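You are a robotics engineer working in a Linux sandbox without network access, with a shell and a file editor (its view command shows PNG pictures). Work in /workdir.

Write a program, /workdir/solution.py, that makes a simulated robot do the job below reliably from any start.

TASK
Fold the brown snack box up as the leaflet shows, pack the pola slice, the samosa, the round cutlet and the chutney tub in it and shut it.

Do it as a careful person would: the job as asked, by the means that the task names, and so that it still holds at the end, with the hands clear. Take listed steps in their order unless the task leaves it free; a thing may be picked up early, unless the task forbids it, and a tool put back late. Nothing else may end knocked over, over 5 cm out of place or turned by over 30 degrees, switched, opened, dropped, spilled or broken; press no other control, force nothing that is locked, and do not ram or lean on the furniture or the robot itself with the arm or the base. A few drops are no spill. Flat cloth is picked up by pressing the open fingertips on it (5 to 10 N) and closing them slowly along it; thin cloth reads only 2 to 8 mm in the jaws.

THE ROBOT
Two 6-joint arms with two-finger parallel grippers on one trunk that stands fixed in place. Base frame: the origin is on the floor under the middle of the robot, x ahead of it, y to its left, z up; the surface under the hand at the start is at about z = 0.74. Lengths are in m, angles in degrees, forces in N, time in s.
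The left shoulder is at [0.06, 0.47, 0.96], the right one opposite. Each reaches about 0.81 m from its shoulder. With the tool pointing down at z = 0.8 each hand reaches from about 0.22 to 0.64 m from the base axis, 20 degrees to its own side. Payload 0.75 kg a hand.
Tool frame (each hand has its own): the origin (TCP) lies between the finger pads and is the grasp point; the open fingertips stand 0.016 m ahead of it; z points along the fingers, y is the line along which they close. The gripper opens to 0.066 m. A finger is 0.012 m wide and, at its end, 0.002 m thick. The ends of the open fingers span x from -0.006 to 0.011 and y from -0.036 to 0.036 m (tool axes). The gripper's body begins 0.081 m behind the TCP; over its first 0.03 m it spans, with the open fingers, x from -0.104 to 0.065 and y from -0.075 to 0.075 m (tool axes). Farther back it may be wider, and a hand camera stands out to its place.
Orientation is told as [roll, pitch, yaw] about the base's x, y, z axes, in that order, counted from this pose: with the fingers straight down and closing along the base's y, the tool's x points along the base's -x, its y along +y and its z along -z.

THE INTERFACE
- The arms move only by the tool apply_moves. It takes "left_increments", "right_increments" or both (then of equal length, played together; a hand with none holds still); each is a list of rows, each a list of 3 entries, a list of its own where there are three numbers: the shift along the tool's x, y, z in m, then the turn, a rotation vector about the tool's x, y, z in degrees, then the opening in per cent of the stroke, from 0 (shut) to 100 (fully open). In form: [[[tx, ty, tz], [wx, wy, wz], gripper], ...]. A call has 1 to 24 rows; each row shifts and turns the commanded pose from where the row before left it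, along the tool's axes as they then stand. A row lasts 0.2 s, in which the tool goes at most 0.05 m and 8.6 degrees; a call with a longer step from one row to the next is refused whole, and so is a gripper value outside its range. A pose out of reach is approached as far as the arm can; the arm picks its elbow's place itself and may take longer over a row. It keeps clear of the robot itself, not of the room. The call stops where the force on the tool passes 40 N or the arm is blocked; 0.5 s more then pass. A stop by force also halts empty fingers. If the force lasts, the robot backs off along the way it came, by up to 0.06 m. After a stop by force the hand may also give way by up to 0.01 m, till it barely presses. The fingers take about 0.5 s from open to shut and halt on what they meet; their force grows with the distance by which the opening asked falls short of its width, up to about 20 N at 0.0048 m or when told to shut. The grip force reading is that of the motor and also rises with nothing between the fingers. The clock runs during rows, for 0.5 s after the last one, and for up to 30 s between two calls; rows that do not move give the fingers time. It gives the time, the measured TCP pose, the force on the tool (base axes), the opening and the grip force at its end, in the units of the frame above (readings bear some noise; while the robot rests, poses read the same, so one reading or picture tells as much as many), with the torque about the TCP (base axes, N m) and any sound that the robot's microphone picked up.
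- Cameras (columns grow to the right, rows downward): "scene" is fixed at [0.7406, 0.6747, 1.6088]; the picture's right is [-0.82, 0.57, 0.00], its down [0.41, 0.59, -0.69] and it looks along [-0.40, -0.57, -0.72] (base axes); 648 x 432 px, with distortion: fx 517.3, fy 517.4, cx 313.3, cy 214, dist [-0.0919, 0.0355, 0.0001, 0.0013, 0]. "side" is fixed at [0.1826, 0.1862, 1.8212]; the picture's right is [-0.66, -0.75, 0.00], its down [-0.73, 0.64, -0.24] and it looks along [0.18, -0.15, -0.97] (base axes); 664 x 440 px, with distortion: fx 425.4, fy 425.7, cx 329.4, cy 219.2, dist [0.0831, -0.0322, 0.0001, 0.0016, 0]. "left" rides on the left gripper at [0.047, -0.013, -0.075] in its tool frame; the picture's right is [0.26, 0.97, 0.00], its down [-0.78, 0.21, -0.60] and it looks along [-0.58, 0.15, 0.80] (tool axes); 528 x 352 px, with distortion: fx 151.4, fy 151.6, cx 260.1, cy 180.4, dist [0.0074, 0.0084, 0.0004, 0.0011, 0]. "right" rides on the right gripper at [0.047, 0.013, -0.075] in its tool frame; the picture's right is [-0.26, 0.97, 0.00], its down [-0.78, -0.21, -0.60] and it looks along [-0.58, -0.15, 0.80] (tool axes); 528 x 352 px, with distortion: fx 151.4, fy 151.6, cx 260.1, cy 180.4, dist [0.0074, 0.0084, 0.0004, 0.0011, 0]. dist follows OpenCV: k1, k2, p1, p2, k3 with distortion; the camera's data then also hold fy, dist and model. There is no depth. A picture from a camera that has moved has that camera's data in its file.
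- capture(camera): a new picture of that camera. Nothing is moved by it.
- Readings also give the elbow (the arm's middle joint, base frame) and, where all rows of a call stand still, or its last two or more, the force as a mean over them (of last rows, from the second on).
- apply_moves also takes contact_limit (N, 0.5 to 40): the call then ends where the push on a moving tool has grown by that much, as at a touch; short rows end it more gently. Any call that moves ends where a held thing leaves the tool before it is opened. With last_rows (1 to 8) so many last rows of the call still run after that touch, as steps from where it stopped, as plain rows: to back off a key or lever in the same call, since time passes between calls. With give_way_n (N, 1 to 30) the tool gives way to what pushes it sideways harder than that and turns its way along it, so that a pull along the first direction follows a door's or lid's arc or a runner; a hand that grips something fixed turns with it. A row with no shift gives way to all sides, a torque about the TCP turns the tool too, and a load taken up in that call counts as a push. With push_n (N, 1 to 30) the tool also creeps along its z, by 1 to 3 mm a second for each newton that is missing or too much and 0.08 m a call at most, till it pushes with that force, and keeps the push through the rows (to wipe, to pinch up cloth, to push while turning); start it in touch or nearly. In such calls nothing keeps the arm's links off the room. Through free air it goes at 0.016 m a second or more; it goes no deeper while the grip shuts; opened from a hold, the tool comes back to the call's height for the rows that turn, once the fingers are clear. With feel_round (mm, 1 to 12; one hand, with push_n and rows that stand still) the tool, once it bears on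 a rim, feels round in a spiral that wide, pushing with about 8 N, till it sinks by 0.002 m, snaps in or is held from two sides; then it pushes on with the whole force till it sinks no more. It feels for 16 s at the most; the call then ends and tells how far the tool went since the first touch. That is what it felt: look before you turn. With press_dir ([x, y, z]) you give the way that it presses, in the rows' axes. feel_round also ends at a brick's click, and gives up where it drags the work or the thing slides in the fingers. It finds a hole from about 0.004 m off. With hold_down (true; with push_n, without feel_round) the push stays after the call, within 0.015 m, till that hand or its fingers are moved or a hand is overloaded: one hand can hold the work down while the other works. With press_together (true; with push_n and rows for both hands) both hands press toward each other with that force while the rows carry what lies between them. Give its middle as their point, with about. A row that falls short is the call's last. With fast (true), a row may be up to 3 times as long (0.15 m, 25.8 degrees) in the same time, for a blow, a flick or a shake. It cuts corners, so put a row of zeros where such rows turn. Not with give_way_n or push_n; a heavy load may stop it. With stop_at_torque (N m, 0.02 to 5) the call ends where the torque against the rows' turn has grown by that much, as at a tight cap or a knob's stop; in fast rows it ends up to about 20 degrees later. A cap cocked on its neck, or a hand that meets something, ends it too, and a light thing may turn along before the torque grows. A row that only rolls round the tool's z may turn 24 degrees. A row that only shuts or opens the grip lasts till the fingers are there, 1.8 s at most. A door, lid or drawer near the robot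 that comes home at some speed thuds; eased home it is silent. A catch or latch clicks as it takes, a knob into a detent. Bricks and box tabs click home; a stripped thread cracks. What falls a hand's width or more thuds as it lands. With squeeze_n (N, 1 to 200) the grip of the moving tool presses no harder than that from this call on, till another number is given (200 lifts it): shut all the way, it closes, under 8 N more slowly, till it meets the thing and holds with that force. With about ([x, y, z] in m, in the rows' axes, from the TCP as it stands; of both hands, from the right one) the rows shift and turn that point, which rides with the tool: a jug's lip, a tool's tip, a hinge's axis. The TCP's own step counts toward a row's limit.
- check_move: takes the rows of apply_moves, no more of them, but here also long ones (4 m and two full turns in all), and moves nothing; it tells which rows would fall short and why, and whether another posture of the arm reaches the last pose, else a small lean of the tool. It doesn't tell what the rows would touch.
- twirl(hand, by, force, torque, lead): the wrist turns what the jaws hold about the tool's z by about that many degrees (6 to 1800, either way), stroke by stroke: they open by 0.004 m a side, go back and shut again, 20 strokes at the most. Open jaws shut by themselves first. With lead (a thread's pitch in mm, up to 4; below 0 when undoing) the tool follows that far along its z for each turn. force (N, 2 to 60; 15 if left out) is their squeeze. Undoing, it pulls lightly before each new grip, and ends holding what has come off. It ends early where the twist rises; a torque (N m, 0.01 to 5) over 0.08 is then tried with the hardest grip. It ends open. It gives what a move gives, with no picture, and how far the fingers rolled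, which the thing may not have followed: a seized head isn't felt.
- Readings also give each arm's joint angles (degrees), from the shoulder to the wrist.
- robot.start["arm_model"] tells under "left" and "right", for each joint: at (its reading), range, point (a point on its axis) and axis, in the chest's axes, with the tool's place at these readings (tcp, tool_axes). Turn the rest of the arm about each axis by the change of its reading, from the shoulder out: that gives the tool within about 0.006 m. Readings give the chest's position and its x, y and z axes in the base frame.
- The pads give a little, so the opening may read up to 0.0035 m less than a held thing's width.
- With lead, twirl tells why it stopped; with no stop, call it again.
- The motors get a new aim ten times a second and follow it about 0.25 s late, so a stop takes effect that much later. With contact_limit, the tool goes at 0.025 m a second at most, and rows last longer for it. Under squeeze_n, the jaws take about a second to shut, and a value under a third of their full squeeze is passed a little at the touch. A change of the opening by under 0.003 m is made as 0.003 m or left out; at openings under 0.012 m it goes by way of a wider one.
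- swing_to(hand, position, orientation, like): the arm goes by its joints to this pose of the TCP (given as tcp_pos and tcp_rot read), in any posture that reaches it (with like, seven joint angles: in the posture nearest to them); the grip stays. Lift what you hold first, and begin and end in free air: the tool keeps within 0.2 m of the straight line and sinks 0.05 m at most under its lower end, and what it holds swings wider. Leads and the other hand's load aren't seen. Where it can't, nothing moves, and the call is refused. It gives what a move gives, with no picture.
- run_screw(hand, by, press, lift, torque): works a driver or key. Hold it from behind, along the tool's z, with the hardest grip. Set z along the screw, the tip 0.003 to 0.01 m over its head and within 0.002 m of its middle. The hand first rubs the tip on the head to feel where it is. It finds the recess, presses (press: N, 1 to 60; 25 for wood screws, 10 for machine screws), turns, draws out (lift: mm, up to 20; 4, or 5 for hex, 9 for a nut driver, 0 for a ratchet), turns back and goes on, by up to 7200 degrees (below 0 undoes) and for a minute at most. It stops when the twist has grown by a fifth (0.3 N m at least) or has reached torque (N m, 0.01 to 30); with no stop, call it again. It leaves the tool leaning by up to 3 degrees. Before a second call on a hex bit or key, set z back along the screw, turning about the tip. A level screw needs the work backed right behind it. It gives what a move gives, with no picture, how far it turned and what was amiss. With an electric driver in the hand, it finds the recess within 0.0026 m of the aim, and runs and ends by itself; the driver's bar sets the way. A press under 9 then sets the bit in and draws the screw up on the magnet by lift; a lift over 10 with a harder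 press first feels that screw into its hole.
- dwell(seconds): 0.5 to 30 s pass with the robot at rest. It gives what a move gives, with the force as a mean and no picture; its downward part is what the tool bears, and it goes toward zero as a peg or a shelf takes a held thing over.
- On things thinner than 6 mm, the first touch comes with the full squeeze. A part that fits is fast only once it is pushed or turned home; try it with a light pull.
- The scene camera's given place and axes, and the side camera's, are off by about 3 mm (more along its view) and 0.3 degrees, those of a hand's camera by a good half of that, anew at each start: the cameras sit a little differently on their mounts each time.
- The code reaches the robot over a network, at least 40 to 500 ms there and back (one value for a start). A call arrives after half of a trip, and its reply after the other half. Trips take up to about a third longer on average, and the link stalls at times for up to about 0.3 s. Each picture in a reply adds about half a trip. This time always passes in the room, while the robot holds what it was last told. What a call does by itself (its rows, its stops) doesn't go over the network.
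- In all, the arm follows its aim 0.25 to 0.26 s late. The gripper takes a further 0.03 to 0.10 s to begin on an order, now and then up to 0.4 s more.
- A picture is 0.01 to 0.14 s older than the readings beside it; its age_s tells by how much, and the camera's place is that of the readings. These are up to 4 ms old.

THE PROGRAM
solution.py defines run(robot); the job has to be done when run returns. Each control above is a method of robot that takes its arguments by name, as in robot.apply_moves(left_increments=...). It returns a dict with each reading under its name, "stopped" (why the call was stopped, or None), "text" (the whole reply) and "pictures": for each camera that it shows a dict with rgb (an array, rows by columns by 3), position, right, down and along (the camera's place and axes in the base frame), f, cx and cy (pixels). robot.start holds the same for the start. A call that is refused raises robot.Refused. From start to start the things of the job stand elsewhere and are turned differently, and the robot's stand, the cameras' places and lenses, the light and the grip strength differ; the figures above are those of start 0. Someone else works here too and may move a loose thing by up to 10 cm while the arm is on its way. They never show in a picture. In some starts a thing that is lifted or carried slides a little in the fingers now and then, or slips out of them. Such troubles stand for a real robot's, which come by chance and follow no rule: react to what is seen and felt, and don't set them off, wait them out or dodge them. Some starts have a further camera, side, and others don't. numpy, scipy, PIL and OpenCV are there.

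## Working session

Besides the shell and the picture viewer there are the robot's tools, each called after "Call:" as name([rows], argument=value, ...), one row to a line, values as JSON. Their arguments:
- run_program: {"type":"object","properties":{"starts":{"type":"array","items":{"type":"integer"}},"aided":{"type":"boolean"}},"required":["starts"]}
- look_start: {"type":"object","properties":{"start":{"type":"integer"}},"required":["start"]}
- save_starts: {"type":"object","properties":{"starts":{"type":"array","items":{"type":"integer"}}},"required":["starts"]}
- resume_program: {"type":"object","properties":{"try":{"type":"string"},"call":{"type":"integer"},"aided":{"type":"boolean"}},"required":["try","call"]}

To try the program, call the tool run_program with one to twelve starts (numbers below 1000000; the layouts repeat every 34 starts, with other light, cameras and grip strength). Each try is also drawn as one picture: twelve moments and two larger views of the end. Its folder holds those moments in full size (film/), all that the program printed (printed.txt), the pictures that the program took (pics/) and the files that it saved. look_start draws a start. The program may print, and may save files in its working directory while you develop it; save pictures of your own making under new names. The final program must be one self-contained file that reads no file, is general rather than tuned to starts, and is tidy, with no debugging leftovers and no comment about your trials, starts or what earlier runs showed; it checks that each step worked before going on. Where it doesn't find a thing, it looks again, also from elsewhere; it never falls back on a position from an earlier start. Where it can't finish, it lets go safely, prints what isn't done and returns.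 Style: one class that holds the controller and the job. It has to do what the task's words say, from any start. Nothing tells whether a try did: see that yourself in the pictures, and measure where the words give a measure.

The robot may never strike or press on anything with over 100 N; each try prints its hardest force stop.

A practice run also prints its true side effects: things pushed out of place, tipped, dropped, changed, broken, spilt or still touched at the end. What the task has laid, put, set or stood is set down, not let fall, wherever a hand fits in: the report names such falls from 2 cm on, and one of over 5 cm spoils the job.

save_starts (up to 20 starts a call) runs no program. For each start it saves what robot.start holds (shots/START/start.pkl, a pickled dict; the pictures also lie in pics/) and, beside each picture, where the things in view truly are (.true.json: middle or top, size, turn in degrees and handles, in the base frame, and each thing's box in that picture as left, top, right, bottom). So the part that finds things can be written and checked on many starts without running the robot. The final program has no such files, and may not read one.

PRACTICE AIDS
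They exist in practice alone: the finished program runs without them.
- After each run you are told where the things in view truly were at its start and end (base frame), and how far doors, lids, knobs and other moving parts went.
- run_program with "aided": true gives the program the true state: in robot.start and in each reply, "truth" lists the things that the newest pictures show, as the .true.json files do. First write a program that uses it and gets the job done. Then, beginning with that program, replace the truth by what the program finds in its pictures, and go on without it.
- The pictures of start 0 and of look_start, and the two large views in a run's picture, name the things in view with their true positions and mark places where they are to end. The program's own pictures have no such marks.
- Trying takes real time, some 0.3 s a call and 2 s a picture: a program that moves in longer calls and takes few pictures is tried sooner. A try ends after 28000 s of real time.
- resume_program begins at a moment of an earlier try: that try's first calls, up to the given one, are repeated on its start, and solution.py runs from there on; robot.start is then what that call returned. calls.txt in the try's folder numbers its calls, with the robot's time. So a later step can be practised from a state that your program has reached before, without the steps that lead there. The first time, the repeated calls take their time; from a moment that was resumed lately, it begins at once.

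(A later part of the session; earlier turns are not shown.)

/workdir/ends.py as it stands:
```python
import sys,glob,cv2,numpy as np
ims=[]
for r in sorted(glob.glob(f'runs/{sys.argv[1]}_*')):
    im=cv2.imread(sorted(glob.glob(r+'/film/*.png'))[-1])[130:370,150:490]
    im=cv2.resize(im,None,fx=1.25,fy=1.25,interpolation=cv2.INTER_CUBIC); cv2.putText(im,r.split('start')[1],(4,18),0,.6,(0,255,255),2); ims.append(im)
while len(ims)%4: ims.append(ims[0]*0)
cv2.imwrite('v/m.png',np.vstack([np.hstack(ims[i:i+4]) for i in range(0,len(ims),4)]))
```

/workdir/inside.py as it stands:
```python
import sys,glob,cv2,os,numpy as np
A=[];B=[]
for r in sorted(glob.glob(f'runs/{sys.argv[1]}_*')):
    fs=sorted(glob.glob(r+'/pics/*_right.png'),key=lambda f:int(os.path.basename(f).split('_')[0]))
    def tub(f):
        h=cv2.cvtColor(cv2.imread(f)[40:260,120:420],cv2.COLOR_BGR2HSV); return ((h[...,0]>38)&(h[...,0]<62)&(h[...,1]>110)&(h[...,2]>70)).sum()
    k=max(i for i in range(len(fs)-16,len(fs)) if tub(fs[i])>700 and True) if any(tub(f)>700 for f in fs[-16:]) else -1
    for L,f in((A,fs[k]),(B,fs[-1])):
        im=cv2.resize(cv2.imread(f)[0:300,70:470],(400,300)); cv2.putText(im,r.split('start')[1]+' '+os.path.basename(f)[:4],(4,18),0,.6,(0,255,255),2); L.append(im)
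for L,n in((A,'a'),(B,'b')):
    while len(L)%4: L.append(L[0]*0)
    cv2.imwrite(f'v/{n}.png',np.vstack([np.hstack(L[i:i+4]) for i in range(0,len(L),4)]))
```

Call:
run_program(starts=[2077,2085,2086,2087,2090,2091,2092,2093,2094,2095,2097,2098])

```text
start 2077: the program ran to its end; ended at 1348 s after 875 calls; force stops 1, the hardest at 40 N; side effects: none; picture: runs/169_start2077/film.png
truly, at the start (base frame, m): brown snack box middle [0.351, 0.114, 0.741], turned 0.0 degrees; pola slice middle [0.344, -0.199, 0.761], turned 71.0 degrees; brown snack box inside top [0.351, 0.115, 0.743], turned 0.0 degrees; samosa middle [0.422, -0.225, 0.759], turned 71.0 degrees; round cutlet middle [0.502, -0.253, 0.759], turned -109.0 degrees; chutney tub middle [0.58, -0.28, 0.761], turned 71.0 degrees; brown snack box front wall middle [0.35, -0.012, 0.741], turned to -0.0 degrees (shut 90.0, open 0.0); brown snack box wall top middle [0.35, -0.04, 0.741], turned to -0.0 degrees (shut 90.0, open 0.0); brown snack box left side middle [0.23, 0.114, 0.741], turned to 0.0 degrees (shut 90.0, open 0.0); small white board middle [0.462, -0.239, 0.745], turned 71.0 degrees; brown snack box right side middle [0.471, 0.113, 0.741], turned to 0.0 degrees (shut 90.0, open 0.0); brown snack box inner wall middle [0.35, -0.066, 0.741], turned to 0.0 degrees (shut 90.0, open 0.0); brown snack box left front ear middle [0.23, -0.013, 0.741], turned to -0.0 degrees (shut 90.0, open 0.0); brown snack box right front ear middle [0.471, -0.014, 0.741], turned to -0.0 degrees (shut 90.0, open 0.0); brown snack box back wall middle [0.351, 0.239, 0.741], turned to -0.0 degrees (shut 90.0, open 0.0); brown snack box left back ear middle [0.231, 0.239, 0.741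], turned to 0.0 degrees (shut 90.0, open 0.0)
truly, at the end (base frame, m): brown snack box middle [0.387, 0.02, 0.741], turned 1.0 degrees; pola slice middle [0.434, 0.064, 0.754], turned -108.0 degrees; brown snack box inside top [0.387, 0.022, 0.743], turned 1.0 degrees; samosa middle [0.351, 0.055, 0.752], turned -129.0 degrees; small white board middle [0.462, -0.239, 0.745], turned 71.0 degrees; green napkin middle [0.588, -0.463, 0.763], its own corners [[0.603, -0.467, 0.741], [0.621, -0.36, 0.741], [0.556, -0.395, 0.754], [0.571, -0.583, 0.741]], 23% lying open; brown snack box wall top middle [0.388, -0.078, 0.79], turned to 80.3 degrees (shut 90.0, open 0.0); brown snack box left front ear middle [0.32, -0.079, 0.766], turned to 89.6 degrees (shut 90.0, open 0.0); brown snack box front wall middle [0.388, -0.082, 0.766], turned to 89.5 degrees (shut 90.0, open 0.0)
truly, parts that move: brown snack box front wall turns from 90 (shut) to 0 (open) degrees: -0 at the start, -0.2 to 90.7 on the way, 89.5 at the end; brown snack box wall top turns from 90 (shut) to 0 (open) degrees: -0 at the start, -0.9 to 97.3 on the way, 80.3 at the end; brown snack box left side turns from 90 (shut) to 0 (open) degrees: 0 at the start, 0 to 146.9 on the way, 89.5 at the end; brown snack box right side turns from 90 (shut) to 0 (open) degrees: 0 at the start, 0 to 148 on the way, 89.5 at the end; brown snack box inner wall turns from 90 (shut) to 0 (open) degrees: 0 at the start, 0 to 110.9 on the way, 99.1 at the end; brown snack box left front ear turns from 90 (shut) to 0 (open) degrees: -0 at the start, -28 to 153.9 on the way, 89.6 at the end; brown snack box right front ear turns from 90 (shut) to 0 (open) degrees: -0 at the start, -32.5 to 151.3 on the way, 89.6 at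 the end; brown snack box back wall turns from 90 (shut) to 0 (open) degrees: -0 at the start, -0.8 to 90.5 on the way, 87.5 at the end
The box is folded, packed and shut.

start 2085: the program ran to its end; ended at 1555 s after 952 calls; force stops 0; side effects: none; picture: runs/169_start2085/film.png
truly, at the start (base frame, m): brown snack box middle [0.43, 0.128, 0.741], turned 25.0 degrees; pola slice middle [0.309, -0.288, 0.761], turned 98.0 degrees; brown snack box inside top [0.43, 0.13, 0.743], turned 25.0 degrees; samosa middle [0.391, -0.277, 0.759], turned 98.0 degrees; round cutlet middle [0.475, -0.265, 0.759], turned -82.0 degrees; chutney tub middle [0.557, -0.254, 0.761], turned 98.0 degrees; brown snack box left side middle [0.321, 0.077, 0.741], turned to 0.0 degrees (shut 90.0, open 0.0); small white board middle [0.433, -0.271, 0.745], turned 98.0 degrees; brown snack box left back ear middle [0.268, 0.19, 0.741], turned to 0.0 degrees (shut 90.0, open 0.0); brown snack box left front ear middle [0.375, -0.038, 0.741], turned to -0.0 degrees (shut 90.0, open 0.0); brown snack box back wall middle [0.377, 0.242, 0.741], turned to -0.0 degrees (shut 90.0, open 0.0); brown snack box front wall middle [0.484, 0.014, 0.741], turned to -0.0 degrees (shut 90.0, open 0.0); green napkin middle [0.638, -0.464, 0.763], its own corners [[0.653, -0.467, 0.741], [0.671, -0.36, 0.741], [0.606, -0.395, 0.754], [0.621, -0.583, 0.741]], 23% lying open; brown snack box wall top middle [0.495, -0.011, 0.741], turned to -0.0 degrees (shut 90.0, open 0.0); brown snack box right side middle [0.54, 0.179, 0.741], turned to 0.0 degrees (shut 90.0, open 0.0); brown snack box inner wall middle [0.507, -0.035, 0.741], turned to 0.0 degrees (shut 90.0, open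 0.0)
truly, at the end (base frame, m): brown snack box middle [0.386, 0.028, 0.741], turned 0.0 degrees; pola slice middle [0.431, 0.076, 0.754], turned -146.0 degrees; brown snack box inside top [0.386, 0.029, 0.743], turned 0.0 degrees; samosa middle [0.347, 0.068, 0.752], turned -86.0 degrees; round cutlet middle [0.425, -0.014, 0.752], turned 142.0 degrees; small white board middle [0.433, -0.271, 0.745], turned 98.0 degrees; green napkin middle [0.638, -0.464, 0.763], its own corners [[0.653, -0.467, 0.741], [0.671, -0.36, 0.741], [0.606, -0.395, 0.754], [0.621, -0.583, 0.741]], 23% lying open; brown snack box wall top middle [0.387, -0.071, 0.79], turned to 81.7 degrees (shut 90.0, open 0.0)
truly, parts that move: brown snack box left side turns from 90 (shut) to 0 (open) degrees: 0 at the start, 0 to 146.7 on the way, 89.6 at the end; brown snack box left back ear turns from 90 (shut) to 0 (open) degrees: 0 at the start, -27.9 to 158.6 on the way, 90.1 at the end; brown snack box left front ear turns from 90 (shut) to 0 (open) degrees: -0 at the start, -27.9 to 153.1 on the way, 89.6 at the end; brown snack box back wall turns from 90 (shut) to 0 (open) degrees: -0 at the start, -0.6 to 90.5 on the way, 87.5 at the end; brown snack box front wall turns from 90 (shut) to 0 (open) degrees: -0 at the start, -0.2 to 90.5 on the way, 89.5 at the end; brown snack box wall top turns from 90 (shut) to 0 (open) degrees: -0 at the start, -0.1 to 97.7 on the way, 81.7 at the end; brown snack box right side turns from 90 (shut) to 0 (open) degrees: 0 at the start, 0 to 158.1 on the way, 89.9 at the end; brown snack box inner wall turns from 90 (shut) to 0 (open) degrees: 0 at the start, 0 to 108.3 on the way, 98.6 at the end
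The box is folded, packed and shut.

start 2086: the program ran to its end; ended at 1496 s after 903 calls; force stops 2, the hardest at 40 N; side effects: none; picture: runs/169_start2086/film.png
truly, at the start (base frame, m): brown snack box middle [0.33, 0.108, 0.741], turned 7.0 degrees; pola slice middle [0.32, -0.241, 0.761], turned 88.0 degrees; brown snack box inside top [0.33, 0.109, 0.743], turned 7.0 degrees; samosa middle [0.402, -0.244, 0.759], turned 88.0 degrees; round cutlet middle [0.487, -0.247, 0.759], turned -92.0 degrees; chutney tub middle [0.569, -0.251, 0.761], turned 88.0 degrees; brown snack box front wall middle [0.346, -0.017, 0.741], turned to -0.0 degrees (shut 90.0, open 0.0); brown snack box wall top middle [0.35, -0.044, 0.741], turned to -0.0 degrees (shut 90.0, open 0.0); brown snack box inner wall middle [0.353, -0.071, 0.741], turned to 0.0 degrees (shut 90.0, open 0.0); brown snack box right front ear middle [0.466, -0.003, 0.741], turned to -0.0 degrees (shut 90.0, open 0.0); brown snack box left front ear middle [0.227, -0.034, 0.741], turned to -0.0 degrees (shut 90.0, open 0.0); brown snack box right side middle [0.45, 0.123, 0.741], turned to 0.0 degrees (shut 90.0, open 0.0); brown snack box left side middle [0.211, 0.092, 0.741], turned to 0.0 degrees (shut 90.0, open 0.0); small white board middle [0.445, -0.246, 0.745], turned 88.0 degrees; brown snack box back wall middle [0.314, 0.232, 0.741], turned to -0.0 degrees (shut 90.0, open 0.0); brown snack box right back ear middle [0.434, 0.247, 0.741], turned to 0.0 degrees (shut 90.0, open 0.0)
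truly, at the end (base frame, m): brown snack box middle [0.388, 0.024, 0.741], turned 1.0 degrees; pola slice middle [0.431, 0.068, 0.754], turned -105.0 degrees; brown snack box inside top [0.388, 0.026, 0.743], turned 1.0 degrees; samosa middle [0.353, 0.064, 0.752], turned -19.0 degrees; small white board middle [0.446, -0.245, 0.745], turned 87.0 degrees; green napkin middle [0.588, -0.464, 0.763], its own corners [[0.603, -0.467, 0.741], [0.621, -0.36, 0.741], [0.556, -0.395, 0.754], [0.571, -0.583, 0.741]], 23% lying open; brown snack box wall top middle [0.389, -0.074, 0.79], turned to 80.3 degrees (shut 90.0, open 0.0); brown snack box left front ear middle [0.322, -0.075, 0.766], turned to 89.6 degrees (shut 90.0, open 0.0); brown snack box front wall middle [0.389, -0.078, 0.766], turned to 89.5 degrees (shut 90.0, open 0.0)
truly, parts that move: brown snack box front wall turns from 90 (shut) to 0 (open) degrees: -0 at the start, -0.2 to 90.6 on the way, 89.5 at the end; brown snack box wall top turns from 90 (shut) to 0 (open) degrees: -0 at the start, -1 to 97.9 on the way, 80.3 at the end; brown snack box inner wall turns from 90 (shut) to 0 (open) degrees: 0 at the start, -0.1 to 110.6 on the way, 98.8 at the end; brown snack box right front ear turns from 90 (shut) to 0 (open) degrees: -0 at the start, -44 to 153.5 on the way, 89.6 at the end; brown snack box left front ear turns from 90 (shut) to 0 (open) degrees: -0 at the start, -31.9 to 153.3 on the way, 89.6 at the end; brown snack box right side turns from 90 (shut) to 0 (open) degrees: 0 at the start, 0 to 151 on the way, 89.6 at the end; brown snack box left side turns from 90 (shut) to 0 (open) degrees: 0 at the start, 0 to 147.6 on the way, 89.6 at the end; brown snack box back wall turns from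 90 (shut) to 0 (open) degrees: -0 at the start, -0.7 to 90.5 on the way, 87.7 at the end
The box is folded, packed and shut.

start 2087: the program ran to its end; ended at 1456 s after 878 calls; force stops 0; side effects: none; picture: runs/169_start2087/film.png
truly, at the start (base frame, m): brown snack box middle [0.472, 0.078, 0.741], turned -19.0 degrees; pola slice middle [0.658, -0.2, 0.761], turned -87.0 degrees; brown snack box inside top [0.472, 0.08, 0.743], turned -19.0 degrees; samosa middle [0.575, -0.205, 0.759], turned -87.0 degrees; round cutlet middle [0.491, -0.21, 0.759], turned 93.0 degrees; chutney tub middle [0.408, -0.214, 0.761], turned -87.0 degrees; brown snack box left side middle [0.357, 0.117, 0.741], turned to 0.0 degrees (shut 90.0, open 0.0); brown snack box inner wall middle [0.413, -0.092, 0.741], turned to 0.0 degrees (shut 90.0, open 0.0); brown snack box left front ear middle [0.316, -0.003, 0.741], turned to -0.0 degrees (shut 90.0, open 0.0); brown snack box wall top middle [0.422, -0.067, 0.741], turned to -0.0 degrees (shut 90.0, open 0.0); brown snack box left back ear middle [0.398, 0.236, 0.741], turned to 0.0 degrees (shut 90.0, open 0.0); small white board middle [0.533, -0.207, 0.745], turned -87.0 degrees; brown snack box front wall middle [0.431, -0.041, 0.741], turned to -0.0 degrees (shut 90.0, open 0.0); brown snack box back wall middle [0.512, 0.197, 0.741], turned to -0.0 degrees (shut 90.0, open 0.0); brown snack box right front ear middle [0.544, -0.081, 0.741], turned to -0.0 degrees (shut 90.0, open 0.0); brown snack box right side middle [0.586, 0.039, 0.741], turned to 0.0 degrees (shut 90.0, open 0.0)
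truly, at the end (base frame, m): brown snack box middle [0.387, 0.026, 0.741], turned -1.0 degrees; brown snack box inside top [0.387, 0.028, 0.743], turned -1.0 degrees; samosa middle [0.353, 0.07, 0.752], turned -15.0 degrees; chutney tub middle [0.349, -0.009, 0.754], turned -58.0 degrees; small white board middle [0.533, -0.207, 0.745], turned -87.0 degrees; brown snack box wall top middle [0.386, -0.072, 0.79], turned to 79.8 degrees (shut 90.0, open 0.0); brown snack box left front ear middle [0.318, -0.071, 0.766], turned to 89.6 degrees (shut 90.0, open 0.0); brown snack box front wall middle [0.385, -0.075, 0.766], turned to 89.5 degrees (shut 90.0, open 0.0)
truly, parts that move: brown snack box left side turns from 90 (shut) to 0 (open) degrees: 0 at the start, 0 to 148.4 on the way, 89.6 at the end; brown snack box inner wall turns from 90 (shut) to 0 (open) degrees: 0 at the start, -0.3 to 110.8 on the way, 99.2 at the end; brown snack box left front ear turns from 90 (shut) to 0 (open) degrees: -0 at the start, -35.3 to 152.7 on the way, 89.6 at the end; brown snack box wall top turns from 90 (shut) to 0 (open) degrees: -0 at the start, -0.7 to 97.8 on the way, 79.8 at the end; brown snack box left back ear turns from 90 (shut) to 0 (open) degrees: 0 at the start, -35.2 to 156.3 on the way, 89.7 at the end; brown snack box front wall turns from 90 (shut) to 0 (open) degrees: -0 at the start, -0.2 to 90.9 on the way, 89.5 at the end; brown snack box back wall turns from 90 (shut) to 0 (open) degrees: -0 at the start, -0.7 to 90.5 on the way, 87.5 at the end; brown snack box right front ear turns from 90 (shut) to 0 (open) degrees: -0 at the start, -31.3 to 146 on the way, 89.6 at the end
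The box is folded, packed and shut.

start 2090: the program ran to its end; ended at 1690 s after 875 calls; force stops 0; side effects: none; picture: runs/169_start2090/film.png
truly, at the start (base frame, m): brown snack box middle [0.348, 0.172, 0.741], turned 15.0 degrees; pola slice middle [0.387, -0.151, 0.761], turned 9.0 degrees; brown snack box inside top [0.347, 0.174, 0.743], turned 15.0 degrees; samosa middle [0.402, -0.233, 0.759], turned 9.0 degrees; round cutlet middle [0.416, -0.316, 0.759], turned -171.0 degrees; chutney tub middle [0.429, -0.398, 0.761], turned 9.0 degrees; brown snack box front wall middle [0.381, 0.051, 0.741], turned to -0.0 degrees (shut 90.0, open 0.0); brown snack box wall top middle [0.388, 0.025, 0.741], turned to -0.0 degrees (shut 90.0, open 0.0); brown snack box inner wall middle [0.395, -0.001, 0.741], turned to 0.0 degrees (shut 90.0, open 0.0); brown snack box left front ear middle [0.265, 0.017, 0.741], turned to -0.0 degrees (shut 90.0, open 0.0); brown snack box left side middle [0.231, 0.14, 0.741], turned to 0.0 degrees (shut 90.0, open 0.0); brown snack box right front ear middle [0.498, 0.081, 0.741], turned to -0.0 degrees (shut 90.0, open 0.0); brown snack box right side middle [0.464, 0.204, 0.741], turned to 0.0 degrees (shut 90.0, open 0.0); small white board middle [0.409, -0.275, 0.745], turned 9.0 degrees; brown snack box back wall middle [0.314, 0.294, 0.741], turned to -0.0 degrees (shut 90.0, open 0.0); brown snack box left back ear middle [0.198, 0.261, 0.741], turned to 0.0 degrees (shut 90.0, open 0.0)
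truly, at the end (base frame, m): brown snack box middle [0.382, 0.042, 0.741], turned 0.0 degrees; pola slice middle [0.409, 0.078, 0.754], turned 42.0 degrees; brown snack box inside top [0.382, 0.044, 0.743], turned 0.0 degrees; samosa middle [0.349, 0.078, 0.752], turned -146.0 degrees; round cutlet middle [0.421, -0.001, 0.752], turned 55.0 degrees; chutney tub middle [0.343, 0.003, 0.754], turned 53.0 degrees; small white board middle [0.409, -0.275, 0.745], turned 10.0 degrees; green napkin middle [0.588, -0.464, 0.763], its own corners [[0.603, -0.467, 0.741], [0.621, -0.36, 0.741], [0.556, -0.395, 0.754], [0.571, -0.583, 0.741]], 23% lying open
truly, parts that move: brown snack box front wall turns from 90 (shut) to 0 (open) degrees: -0 at the start, -0.2 to 90.6 on the way, 89.5 at the end; brown snack box wall top turns from 90 (shut) to 0 (open) degrees: -0 at the start, -0.1 to 97.7 on the way, 80.8 at the end; brown snack box inner wall turns from 90 (shut) to 0 (open) degrees: 0 at the start, -0.1 to 111.1 on the way, 98.6 at the end; brown snack box left front ear turns from 90 (shut) to 0 (open) degrees: -0 at the start, -27.9 to 153.2 on the way, 89.6 at the end; brown snack box left side turns from 90 (shut) to 0 (open) degrees: 0 at the start, 0 to 146.2 on the way, 89.5 at the end; brown snack box right front ear turns from 90 (shut) to 0 (open) degrees: -0 at the start, -30.8 to 152.9 on the way, 89.6 at the end; brown snack box right side turns from 90 (shut) to 0 (open) degrees: 0 at the start, 0 to 147.5 on the way, 89.5 at the end; brown snack box back wall turns from 90 (shut) to 0 (open) degrees: -0 at the start, -0.7 to 90.5 on the way, 87.5 at the end
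The box is folded, packed and shut.

start 2091: the program ran to its end; ended at 1694 s after 904 calls; force stops 0; side effects: none; picture: runs/169_start2091/film.png
truly, at the start (base frame, m): brown snack box middle [0.393, 0.122, 0.741], turned 32.0 degrees; pola slice middle [0.539, -0.192, 0.761], turned -101.0 degrees; brown snack box inside top [0.392, 0.124, 0.743], turned 32.0 degrees; samosa middle [0.458, -0.177, 0.759], turned -101.0 degrees; round cutlet middle [0.375, -0.16, 0.759], turned 79.0 degrees; chutney tub middle [0.294, -0.144, 0.761], turned -101.0 degrees; brown snack box left side middle [0.291, 0.058, 0.741], turned to 0.0 degrees (shut 90.0, open 0.0); brown snack box left front ear middle [0.358, -0.05, 0.741], turned to -0.0 degrees (shut 90.0, open 0.0); brown snack box front wall middle [0.46, 0.015, 0.741], turned to -0.0 degrees (shut 90.0, open 0.0); brown snack box left back ear middle [0.225, 0.165, 0.741], turned to 0.0 degrees (shut 90.0, open 0.0); brown snack box back wall middle [0.327, 0.229, 0.741], turned to -0.0 degrees (shut 90.0, open 0.0); brown snack box wall top middle [0.474, -0.008, 0.741], turned to -0.0 degrees (shut 90.0, open 0.0); brown snack box right side middle [0.496, 0.186, 0.741], turned to 0.0 degrees (shut 90.0, open 0.0); brown snack box inner wall middle [0.488, -0.031, 0.741], turned to 0.0 degrees (shut 90.0, open 0.0); small white board middle [0.416, -0.169, 0.745], turned -101.0 degrees; brown snack box right front ear middle [0.563, 0.078, 0.741], turned to -0.0 degrees (shut 90.0, open 0.0)
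truly, at the end (base frame, m): brown snack box middle [0.391, 0.042, 0.741], turned 1.0 degrees; pola slice middle [0.437, 0.091, 0.754], turned -132.0 degrees; brown snack box inside top [0.391, 0.044, 0.743], turned 1.0 degrees; samosa middle [0.353, 0.079, 0.752], turned 110.0 degrees; round cutlet middle [0.435, 0.001, 0.752], turned -42.0 degrees; chutney tub middle [0.354, -0.001, 0.754], turned -100.0 degrees; green napkin middle [0.538, -0.414, 0.763], its own corners [[0.553, -0.417, 0.741], [0.571, -0.309, 0.741], [0.505, -0.345, 0.753], [0.521, -0.533, 0.741]], 23% lying open; small white board middle [0.416, -0.167, 0.745], turned -101.0 degrees
truly, parts that move: brown snack box left side turns from 90 (shut) to 0 (open) degrees: 0 at the start, 0 to 147.2 on the way, 89.6 at the end; brown snack box left front ear turns from 90 (shut) to 0 (open) degrees: -0 at the start, -29.7 to 152.2 on the way, 89.6 at the end; brown snack box front wall turns from 90 (shut) to 0 (open) degrees: -0 at the start, -0.3 to 90.6 on the way, 89.5 at the end; brown snack box left back ear turns from 90 (shut) to 0 (open) degrees: 0 at the start, -29.6 to 154 on the way, 90 at the end; brown snack box back wall turns from 90 (shut) to 0 (open) degrees: -0 at the start, -0.6 to 90.5 on the way, 87.5 at the end; brown snack box wall top turns from 90 (shut) to 0 (open) degrees: -0 at the start, -0.9 to 97.9 on the way, 80.2 at the end; brown snack box right side turns from 90 (shut) to 0 (open) degrees: 0 at the start, 0 to 154.6 on the way, 89.6 at the end; brown snack box inner wall turns from 90 (shut) to 0 (open) degrees: 0 at the start, -0.6 to 108.8 on the way, 98.8 at the end
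The box is folded, packed and shut.

start 2092: the program ran to its end; ended at 1646 s after 877 calls; force stops 1, the hardest at 40 N; side effects: none; picture: runs/169_start2092/film.png
truly, at the start (base frame, m): brown snack box middle [0.457, 0.031, 0.741], turned -2.0 degrees; pola slice middle [0.552, -0.284, 0.761], turned -100.0 degrees; brown snack box inside top [0.457, 0.033, 0.743], turned -2.0 degrees; samosa middle [0.471, -0.27, 0.759], turned -100.0 degrees; round cutlet middle [0.388, -0.256, 0.759], turned 80.0 degrees; chutney tub middle [0.306, -0.241, 0.761], turned -100.0 degrees; small white board middle [0.429, -0.263, 0.745], turned -100.0 degrees; brown snack box left side middle [0.337, 0.036, 0.741], turned to 0.0 degrees (shut 90.0, open 0.0); brown snack box left back ear middle [0.342, 0.161, 0.741], turned to 0.0 degrees (shut 90.0, open 0.0); brown snack box left front ear middle [0.332, -0.092, 0.741], turned to -0.0 degrees (shut 90.0, open 0.0); brown snack box inner wall middle [0.451, -0.149, 0.741], turned to 0.0 degrees (shut 90.0, open 0.0); brown snack box wall top middle [0.452, -0.122, 0.741], turned to -0.0 degrees (shut 90.0, open 0.0); brown snack box back wall middle [0.462, 0.157, 0.741], turned to -0.0 degrees (shut 90.0, open 0.0); brown snack box front wall middle [0.453, -0.095, 0.741], turned to -0.0 degrees (shut 90.0, open 0.0); brown snack box left lid wing middle [0.356, 0.285, 0.741], turned to 0.0 degrees (shut 90.0, open 0.0); brown snack box lid middle [0.467, 0.277, 0.741], turned to 0.0 degrees (shut 90.0, open 0.0)
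truly, at the end (base frame, m): brown snack box middle [0.391, 0.03, 0.741], turned 0.0 degrees; brown snack box inside top [0.391, 0.032, 0.743], turned 0.0 degrees; samosa middle [0.346, 0.065, 0.752], turned 139.0 degrees; round cutlet middle [0.434, -0.01, 0.752], turned 4.0 degrees; chutney tub middle [0.352, -0.01, 0.754], turned -85.0 degrees; small white board middle [0.429, -0.263, 0.745], turned -100.0 degrees; green napkin middle [0.638, -0.514, 0.763], its own corners [[0.653, -0.517, 0.741], [0.671, -0.41, 0.741], [0.606, -0.445, 0.754], [0.621, -0.633, 0.741]], 23% lying open; brown snack box wall top middle [0.39, -0.068, 0.79], turned to 81.4 degrees (shut 90.0, open 0.0); brown snack box left front ear middle [0.323, -0.068, 0.766], turned to 89.6 degrees (shut 90.0, open 0.0)
truly, parts that move: brown snack box left side turns from 90 (shut) to 0 (open) degrees: 0 at the start, 0 to 147.4 on the way, 89.6 at the end; brown snack box left back ear turns from 90 (shut) to 0 (open) degrees: 0 at the start, -31.3 to 158.1 on the way, 89.6 at the end; brown snack box left front ear turns from 90 (shut) to 0 (open) degrees: -0 at the start, -31.3 to 153.4 on the way, 89.6 at the end; brown snack box inner wall turns from 90 (shut) to 0 (open) degrees: 0 at the start, -0.3 to 112 on the way, 98.7 at the end; brown snack box wall top turns from 90 (shut) to 0 (open) degrees: -0 at the start, -1 to 97.4 on the way, 81.4 at the end; brown snack box back wall turns from 90 (shut) to 0 (open) degrees: -0 at the start, -0.8 to 90.5 on the way, 87.5 at the end; brown snack box front wall turns from 90 (shut) to 0 (open) degrees: -0 at the start, -0.2 to 90.6 on the way, 89.5 at the end; brown snack box left lid wing turns from 90 (shut) to 0 (open) degrees: 0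 at the start, 0 to 160.8 on the way, 88.2 at the end
The box is folded, packed and shut.

start 2093: the program ran to its end; ended at 1431 s after 909 calls; force stops 2, the hardest at 45 N; side effects: none; picture: runs/169_start2093/film.png
truly, at the start (base frame, m): brown snack box middle [0.392, 0.117, 0.741], turned 22.0 degrees; pola slice middle [0.357, -0.266, 0.761], turned 104.0 degrees; brown snack box inside top [0.391, 0.118, 0.743], turned 22.0 degrees; samosa middle [0.437, -0.246, 0.759], turned 104.0 degrees; round cutlet middle [0.519, -0.226, 0.759], turned -76.0 degrees; chutney tub middle [0.599, -0.206, 0.761], turned 104.0 degrees; brown snack box left side middle [0.28, 0.072, 0.741], turned to 0.0 degrees (shut 90.0, open 0.0); small white board middle [0.478, -0.236, 0.745], turned 104.0 degrees; brown snack box left back ear middle [0.233, 0.188, 0.741], turned to 0.0 degrees (shut 90.0, open 0.0); brown snack box left front ear middle [0.327, -0.047, 0.741], turned to -0.0 degrees (shut 90.0, open 0.0); brown snack box front wall middle [0.439, 0.0, 0.741], turned to -0.0 degrees (shut 90.0, open 0.0); brown snack box back wall middle [0.345, 0.233, 0.741], turned to -0.0 degrees (shut 90.0, open 0.0); brown snack box wall top middle [0.449, -0.025, 0.741], turned to -0.0 degrees (shut 90.0, open 0.0); brown snack box inner wall middle [0.459, -0.05, 0.741], turned to 0.0 degrees (shut 90.0, open 0.0); brown snack box right side middle [0.503, 0.162, 0.741], turned to 0.0 degrees (shut 90.0, open 0.0); brown snack box left lid wing middle [0.195, 0.307, 0.741], turned to 0.0 degrees (shut 90.0, open 0.0)
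truly, at the end (base frame, m): brown snack box middle [0.387, 0.027, 0.741], turned 1.0 degrees; pola slice middle [0.419, 0.063, 0.754], turned 63.0 degrees; brown snack box inside top [0.387, 0.028, 0.743], turned 1.0 degrees; samosa middle [0.35, 0.066, 0.752], turned -13.0 degrees; small white board middle [0.478, -0.236, 0.745], turned 104.0 degrees; green napkin middle [0.638, -0.464, 0.763], its own corners [[0.653, -0.467, 0.741], [0.671, -0.36, 0.741], [0.606, -0.395, 0.754], [0.621, -0.583, 0.741]], 23% lying open; brown snack box wall top middle [0.388, -0.072, 0.79], turned to 81.3 degrees (shut 90.0, open 0.0); brown snack box left front ear middle [0.321, -0.073, 0.766], turned to 89.6 degrees (shut 90.0, open 0.0); brown snack box front wall middle [0.388, -0.075, 0.766], turned to 89.6 degrees (shut 90.0, open 0.0)
truly, parts that move: brown snack box left side turns from 90 (shut) to 0 (open) degrees: 0 at the start, 0 to 147.6 on the way, 89.6 at the end; brown snack box left back ear turns from 90 (shut) to 0 (open) degrees: 0 at the start, -28.9 to 157.9 on the way, 89.7 at the end; brown snack box left front ear turns from 90 (shut) to 0 (open) degrees: -0 at the start, -28.7 to 152.7 on the way, 89.6 at the end; brown snack box front wall turns from 90 (shut) to 0 (open) degrees: -0 at the start, -0.2 to 90.5 on the way, 89.6 at the end; brown snack box back wall turns from 90 (shut) to 0 (open) degrees: -0 at the start, -0.8 to 90.5 on the way, 87.5 at the end; brown snack box wall top turns from 90 (shut) to 0 (open) degrees: -0 at the start, -0.9 to 97.6 on the way, 81.3 at the end; brown snack box inner wall turns from 90 (shut) to 0 (open) degrees: 0 at the start, -0.1 to 110.1 on the way, 99 at the end; brown snack box right side turns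 from 90 (shut) to 0 (open) degrees: 0 at the start, 0 to 148 on the way, 89.6 at the end
The box is folded, packed and shut.

start 2094: the program ran to its end; ended at 1637 s after 887 calls; force stops 0; side effects: none; picture: runs/169_start2094/film.png
truly, at the start (base frame, m): brown snack box middle [0.376, 0.196, 0.741], turned 36.0 degrees; pola slice middle [0.358, -0.228, 0.761], turned 94.0 degrees; brown snack box inside top [0.375, 0.197, 0.743], turned 36.0 degrees; samosa middle [0.441, -0.222, 0.759], turned 94.0 degrees; round cutlet middle [0.525, -0.216, 0.759], turned -86.0 degrees; chutney tub middle [0.608, -0.21, 0.761], turned 94.0 degrees; brown snack box left front ear middle [0.354, 0.022, 0.741], turned to 0.0 degrees (shut 90.0, open 0.0); brown snack box left side middle [0.279, 0.125, 0.741], turned to 0.0 degrees (shut 90.0, open 0.0); brown snack box front wall middle [0.45, 0.094, 0.741], turned to -0.0 degrees (shut 90.0, open 0.0); brown snack box wall top middle [0.466, 0.072, 0.741], turned to -0.0 degrees (shut 90.0, open 0.0); brown snack box inner wall middle [0.482, 0.05, 0.741], turned to 0.0 degrees (shut 90.0, open 0.0); brown snack box left back ear middle [0.205, 0.226, 0.741], turned to 0.0 degrees (shut 90.0, open 0.0); small white board middle [0.483, -0.219, 0.745], turned 94.0 degrees; brown snack box back wall middle [0.302, 0.297, 0.741], turned to -0.0 degrees (shut 90.0, open 0.0); brown snack box right front ear middle [0.549, 0.164, 0.741], turned to -0.0 degrees (shut 90.0, open 0.0); brown snack box right side middle [0.474, 0.267, 0.741], turned to 0.0 degrees (shut 90.0, open 0.0)
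truly, at the end (base frame, m): brown snack box middle [0.394, 0.028, 0.741], turned 0.0 degrees; pola slice middle [0.432, 0.07, 0.754], turned -92.0 degrees; brown snack box inside top [0.394, 0.029, 0.743], turned 0.0 degrees; samosa middle [0.359, 0.07, 0.752], turned -15.0 degrees; round cutlet middle [0.435, -0.016, 0.752], turned 139.0 degrees; green napkin middle [0.588, -0.414, 0.763], its own corners [[0.603, -0.417, 0.741], [0.621, -0.31, 0.741], [0.556, -0.345, 0.754], [0.571, -0.533, 0.741]], 23% lying open; small white board middle [0.483, -0.219, 0.745], turned 94.0 degrees; brown snack box wall top middle [0.394, -0.071, 0.79], turned to 80.3 degrees (shut 90.0, open 0.0); brown snack box left front ear middle [0.326, -0.071, 0.766], turned to 89.6 degrees (shut 90.0, open 0.0); brown snack box front wall middle [0.394, -0.074, 0.766], turned to 89.5 degrees (shut 90.0, open 0.0)
truly, parts that move: brown snack box left front ear turns from 90 (shut) to 0 (open) degrees: 0 at the start, -26.1 to 152.3 on the way, 89.6 at the end; brown snack box left side turns from 90 (shut) to 0 (open) degrees: 0 at the start, 0 to 145.5 on the way, 89.6 at the end; brown snack box front wall turns from 90 (shut) to 0 (open) degrees: -0 at the start, -0.2 to 90.6 on the way, 89.5 at the end; brown snack box wall top turns from 90 (shut) to 0 (open) degrees: -0 at the start, -1.1 to 97.9 on the way, 80.3 at the end; brown snack box inner wall turns from 90 (shut) to 0 (open) degrees: 0 at the start, -0.2 to 111.2 on the way, 98.8 at the end; brown snack box left back ear turns from 90 (shut) to 0 (open) degrees: 0 at the start, -26 to 154.7 on the way, 90 at the end; brown snack box back wall turns from 90 (shut) to 0 (open) degrees: -0 at the start, -1.3 to 90.5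 on the way, 87.5 at the end; brown snack box right front ear turns from 90 (shut) to 0 (open) degrees: -0 at the start, -27.8 to 152.2 on the way, 89.6 at the end
The box is folded, packed and shut.

start 2095: the program ran to its end; ended at 1417 s after 918 calls; force stops 1, the hardest at 40 N; side effects: none; picture: runs/169_start2095/film.png
truly, at the start (base frame, m): brown snack box middle [0.282, 0.041, 0.741], turned -21.0 degrees; pola slice middle [0.325, -0.263, 0.761], turned 106.0 degrees; brown snack box inside top [0.282, 0.043, 0.743], turned -21.0 degrees; samosa middle [0.404, -0.24, 0.759], turned 106.0 degrees; round cutlet middle [0.485, -0.217, 0.759], turned -74.0 degrees; chutney tub middle [0.565, -0.195, 0.761], turned 106.0 degrees; brown snack box right side middle [0.395, -0.001, 0.741], turned to 0.0 degrees (shut 90.0, open 0.0); brown snack box right back ear middle [0.439, 0.116, 0.741], turned to 0.0 degrees (shut 90.0, open 0.0); brown snack box back wall middle [0.326, 0.159, 0.741], turned to -0.0 degrees (shut 90.0, open 0.0); brown snack box right front ear middle [0.35, -0.12, 0.741], turned to -0.0 degrees (shut 90.0, open 0.0); brown snack box front wall middle [0.238, -0.076, 0.741], turned to -0.0 degrees (shut 90.0, open 0.0); brown snack box wall top middle [0.228, -0.102, 0.741], turned to 0.0 degrees (shut 90.0, open 0.0); brown snack box left side middle [0.169, 0.084, 0.741], turned to 0.0 degrees (shut 90.0, open 0.0); green napkin middle [0.538, -0.464, 0.763], its own corners [[0.553, -0.467, 0.741], [0.571, -0.36, 0.741], [0.506, -0.395, 0.754], [0.521, -0.583, 0.741]], 23% lying open; brown snack box inner wall middle [0.219, -0.127, 0.741], turned to 0.0 degrees (shut 90.0, open 0.0); brown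 snack box left back ear middle [0.213, 0.201, 0.741], turned to 0.0 degrees (shut 90.0, open 0.0)
truly, at the end (base frame, m): brown snack box middle [0.388, 0.013, 0.741], turned 2.0 degrees; pola slice middle [0.418, 0.047, 0.754], turned 60.0 degrees; brown snack box inside top [0.387, 0.014, 0.743], turned 2.0 degrees; samosa middle [0.35, 0.053, 0.752], turned -13.0 degrees; chutney tub middle [0.35, -0.033, 0.754], turned 137.0 degrees; green napkin middle [0.538, -0.464, 0.763], its own corners [[0.553, -0.467, 0.741], [0.571, -0.36, 0.741], [0.506, -0.395, 0.754], [0.521, -0.583, 0.741]], 23% lying open; small white board middle [0.443, -0.227, 0.745], turned 106.0 degrees; brown snack box wall top middle [0.391, -0.086, 0.79], turned to 80.0 degrees (shut 90.0, open 0.0); brown snack box left front ear middle [0.323, -0.088, 0.766], turned to 89.6 degrees (shut 90.0, open 0.0); brown snack box front wall middle [0.391, -0.089, 0.766], turned to 89.5 degrees (shut 90.0, open 0.0); brown snack box inner wall middle [0.391, -0.082, 0.767], turned to 99.0 degrees (shut 90.0, open 0.0)
truly, parts that move: brown snack box right side turns from 90 (shut) to 0 (open) degrees: 0 at the start, 0 to 147.1 on the way, 89.6 at the end; brown snack box right back ear turns from 90 (shut) to 0 (open) degrees: 0 at the start, -28.7 to 156.6 on the way, 90 at the end; brown snack box back wall turns from 90 (shut) to 0 (open) degrees: -0 at the start, -0.7 to 90.5 on the way, 87.7 at the end; brown snack box right front ear turns from 90 (shut) to 0 (open) degrees: -0 at the start, -28.8 to 152.4 on the way, 89.6 at the end; brown snack box front wall turns from 90 (shut) to 0 (open) degrees: -0 at the start, -0.2 to 90.6 on the way, 89.5 at the end; brown snack box wall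 top turns from 90 (shut) to 0 (open) degrees: 0 at the start, -1 to 98 on the way, 80 at the end; brown snack box left side turns from 90 (shut) to 0 (open) degrees: 0 at the start, 0 to 149.1 on the way, 89.6 at the end; brown snack box inner wall turns from 90 (shut) to 0 (open) degrees: 0 at the start, -0.4 to 109.9 on the way, 99 at the end
The box is folded, packed and shut.

start 2097: the program ran to its end; ended at 1584 s after 941 calls; force stops 0; side effects: none; picture: runs/169_start2097/film.png
truly, at the start (base frame, m): brown snack box middle [0.358, 0.072, 0.741], turned -17.0 degrees; pola slice middle [0.334, -0.202, 0.761], turned 84.0 degrees; brown snack box inside top [0.359, 0.074, 0.743], turned -17.0 degrees; samosa middle [0.416, -0.21, 0.759], turned 84.0 degrees; round cutlet middle [0.5, -0.219, 0.759], turned -96.0 degrees; chutney tub middle [0.582, -0.227, 0.761], turned 84.0 degrees; small white board middle [0.458, -0.214, 0.745], turned 84.0 degrees; brown snack box left side middle [0.243, 0.108, 0.741], turned to 0.0 degrees (shut 90.0, open 0.0); brown snack box left back ear middle [0.281, 0.227, 0.741], turned to 0.0 degrees (shut 90.0, open 0.0); brown snack box left front ear middle [0.205, -0.014, 0.741], turned to -0.0 degrees (shut 90.0, open 0.0); green napkin middle [0.588, -0.464, 0.763], its own corners [[0.603, -0.467, 0.741], [0.621, -0.36, 0.741], [0.556, -0.395, 0.754], [0.571, -0.583, 0.741]], 23% lying open; brown snack box back wall middle [0.396, 0.192, 0.741], turned to -0.0 degrees (shut 90.0, open 0.0); brown snack box front wall middle [0.321, -0.048, 0.741], turned to -0.0 degrees (shut 90.0, open 0.0); brown snack box wall top middle [0.313, -0.074, 0.741], turned to -0.0 degrees (shut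 90.0, open 0.0); brown snack box inner wall middle [0.305, -0.1, 0.741], turned to 0.0 degrees (shut 90.0, open 0.0); brown snack box right side middle [0.474, 0.036, 0.741], turned to 0.0 degrees (shut 90.0, open 0.0)
truly, at the end (base frame, m): brown snack box middle [0.387, 0.024, 0.741], turned 0.0 degrees; pola slice middle [0.435, 0.07, 0.754], turned -108.0 degrees; brown snack box inside top [0.387, 0.026, 0.743], turned 0.0 degrees; samosa middle [0.352, 0.058, 0.752], turned -131.0 degrees; chutney tub middle [0.348, -0.017, 0.754], turned 113.0 degrees; green napkin middle [0.588, -0.464, 0.763], its own corners [[0.603, -0.467, 0.741], [0.621, -0.36, 0.741], [0.556, -0.395, 0.754], [0.571, -0.583, 0.741]], 23% lying open; small white board middle [0.458, -0.214, 0.745], turned 84.0 degrees; brown snack box wall top middle [0.387, -0.074, 0.79], turned to 80.3 degrees (shut 90.0, open 0.0); brown snack box front wall middle [0.387, -0.078, 0.766], turned to 89.5 degrees (shut 90.0, open 0.0)
truly, parts that move: brown snack box left side turns from 90 (shut) to 0 (open) degrees: 0 at the start, 0 to 152.3 on the way, 89.7 at the end; brown snack box left back ear turns from 90 (shut) to 0 (open) degrees: 0 at the start, -50.4 to 157.3 on the way, 89.4 at the end; brown snack box left front ear turns from 90 (shut) to 0 (open) degrees: -0 at the start, -50.5 to 152.9 on the way, 89.6 at the end; brown snack box back wall turns from 90 (shut) to 0 (open) degrees: -0 at the start, -0.7 to 90.5 on the way, 87.5 at the end; brown snack box front wall turns from 90 (shut) to 0 (open) degrees: -0 at the start, -0.2 to 90.5 on the way, 89.5 at the end; brown snack box wall top turns from 90 (shut) to 0 (open) degrees: -0 at the start, -1.5 to 97.5 on the way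, 80.3 at the end; brown snack box inner wall turns from 90 (shut) to 0 (open) degrees: 0 at the start, -0.5 to 110.7 on the way, 98.7 at the end; brown snack box right side turns from 90 (shut) to 0 (open) degrees: 0 at the start, 0 to 147.9 on the way, 89.6 at the end
The box is folded, packed and shut.

start 2098: the program ran to its end; ended at 1527 s after 923 calls; force stops 0; side effects: none; picture: runs/169_start2098/film.png
truly, at the start (base frame, m): brown snack box middle [0.432, 0.162, 0.741], turned -7.0 degrees; pola slice middle [0.349, -0.217, 0.761], turned 85.0 degrees; brown snack box inside top [0.433, 0.164, 0.743], turned -7.0 degrees; samosa middle [0.432, -0.223, 0.759], turned 85.0 degrees; round cutlet middle [0.516, -0.23, 0.759], turned -95.0 degrees; chutney tub middle [0.598, -0.237, 0.761], turned 85.0 degrees; brown snack box left side middle [0.313, 0.178, 0.741], turned to 0.0 degrees (shut 90.0, open 0.0); brown snack box front wall middle [0.416, 0.038, 0.741], turned to -0.0 degrees (shut 90.0, open 0.0); brown snack box back wall middle [0.449, 0.287, 0.741], turned to -0.0 degrees (shut 90.0, open 0.0); brown snack box left front ear middle [0.296, 0.052, 0.741], turned to -0.0 degrees (shut 90.0, open 0.0); brown snack box wall top middle [0.413, 0.011, 0.741], turned to -0.0 degrees (shut 90.0, open 0.0); brown snack box left back ear middle [0.329, 0.302, 0.741], turned to 0.0 degrees (shut 90.0, open 0.0); brown snack box right side middle [0.552, 0.147, 0.741], turned to 0.0 degrees (shut 90.0, open 0.0); brown snack box inner wall middle [0.409, -0.016, 0.741], turned to 0.0 degrees (shut 90.0, open 0.0); brown snack box right front ear middle [0.535, 0.02, 0.741], turned to -0.0 degrees (shut 90.0, open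 0.0); brown snack box right back ear middle [0.568, 0.271, 0.741], turned to 0.0 degrees (shut 90.0, open 0.0)
truly, at the end (base frame, m): brown snack box middle [0.388, 0.025, 0.741], turned 0.0 degrees; pola slice middle [0.428, 0.068, 0.754], turned -93.0 degrees; brown snack box inside top [0.388, 0.027, 0.743], turned 0.0 degrees; samosa middle [0.354, 0.068, 0.752], turned -15.0 degrees; chutney tub middle [0.35, -0.014, 0.754], turned 129.0 degrees; small white board middle [0.474, -0.227, 0.745], turned 85.0 degrees; green napkin middle [0.638, -0.414, 0.763], its own corners [[0.653, -0.417, 0.741], [0.671, -0.31, 0.741], [0.606, -0.345, 0.754], [0.621, -0.533, 0.741]], 23% lying open; brown snack box wall top middle [0.389, -0.073, 0.79], turned to 80.1 degrees (shut 90.0, open 0.0); brown snack box front wall middle [0.389, -0.077, 0.766], turned to 89.5 degrees (shut 90.0, open 0.0)
truly, parts that move: brown snack box left side turns from 90 (shut) to 0 (open) degrees: 0 at the start, 0 to 154.7 on the way, 89.7 at the end; brown snack box front wall turns from 90 (shut) to 0 (open) degrees: -0 at the start, -0.2 to 90.5 on the way, 89.5 at the end; brown snack box back wall turns from 90 (shut) to 0 (open) degrees: -0 at the start, -0.5 to 90.5 on the way, 87.5 at the end; brown snack box left front ear turns from 90 (shut) to 0 (open) degrees: -0 at the start, -58.8 to 152.7 on the way, 89.6 at the end; brown snack box wall top turns from 90 (shut) to 0 (open) degrees: -0 at the start, -0.1 to 97.7 on the way, 80.1 at the end; brown snack box left back ear turns from 90 (shut) to 0 (open) degrees: 0 at the start, -58.8 to 158.3 on the way, 89.4 at the end; brown snack box right side turns from 90 (shut) to 0 (open) degrees: 0 at the start, 0 to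 148.3 on the way, 89.6 at the end; brown snack box inner wall turns from 90 (shut) to 0 (open) degrees: 0 at the start, -0.1 to 110.6 on the way, 98.9 at the end
The box is folded, packed and shut.
```

```bash
cd /workdir; cp solution.py keep/solution_169.py; rm -rf keep/src_169; cp -r src keep/src_169; python3 ends.py 169; python3 inside.py 169
```

```text
(no output)
```

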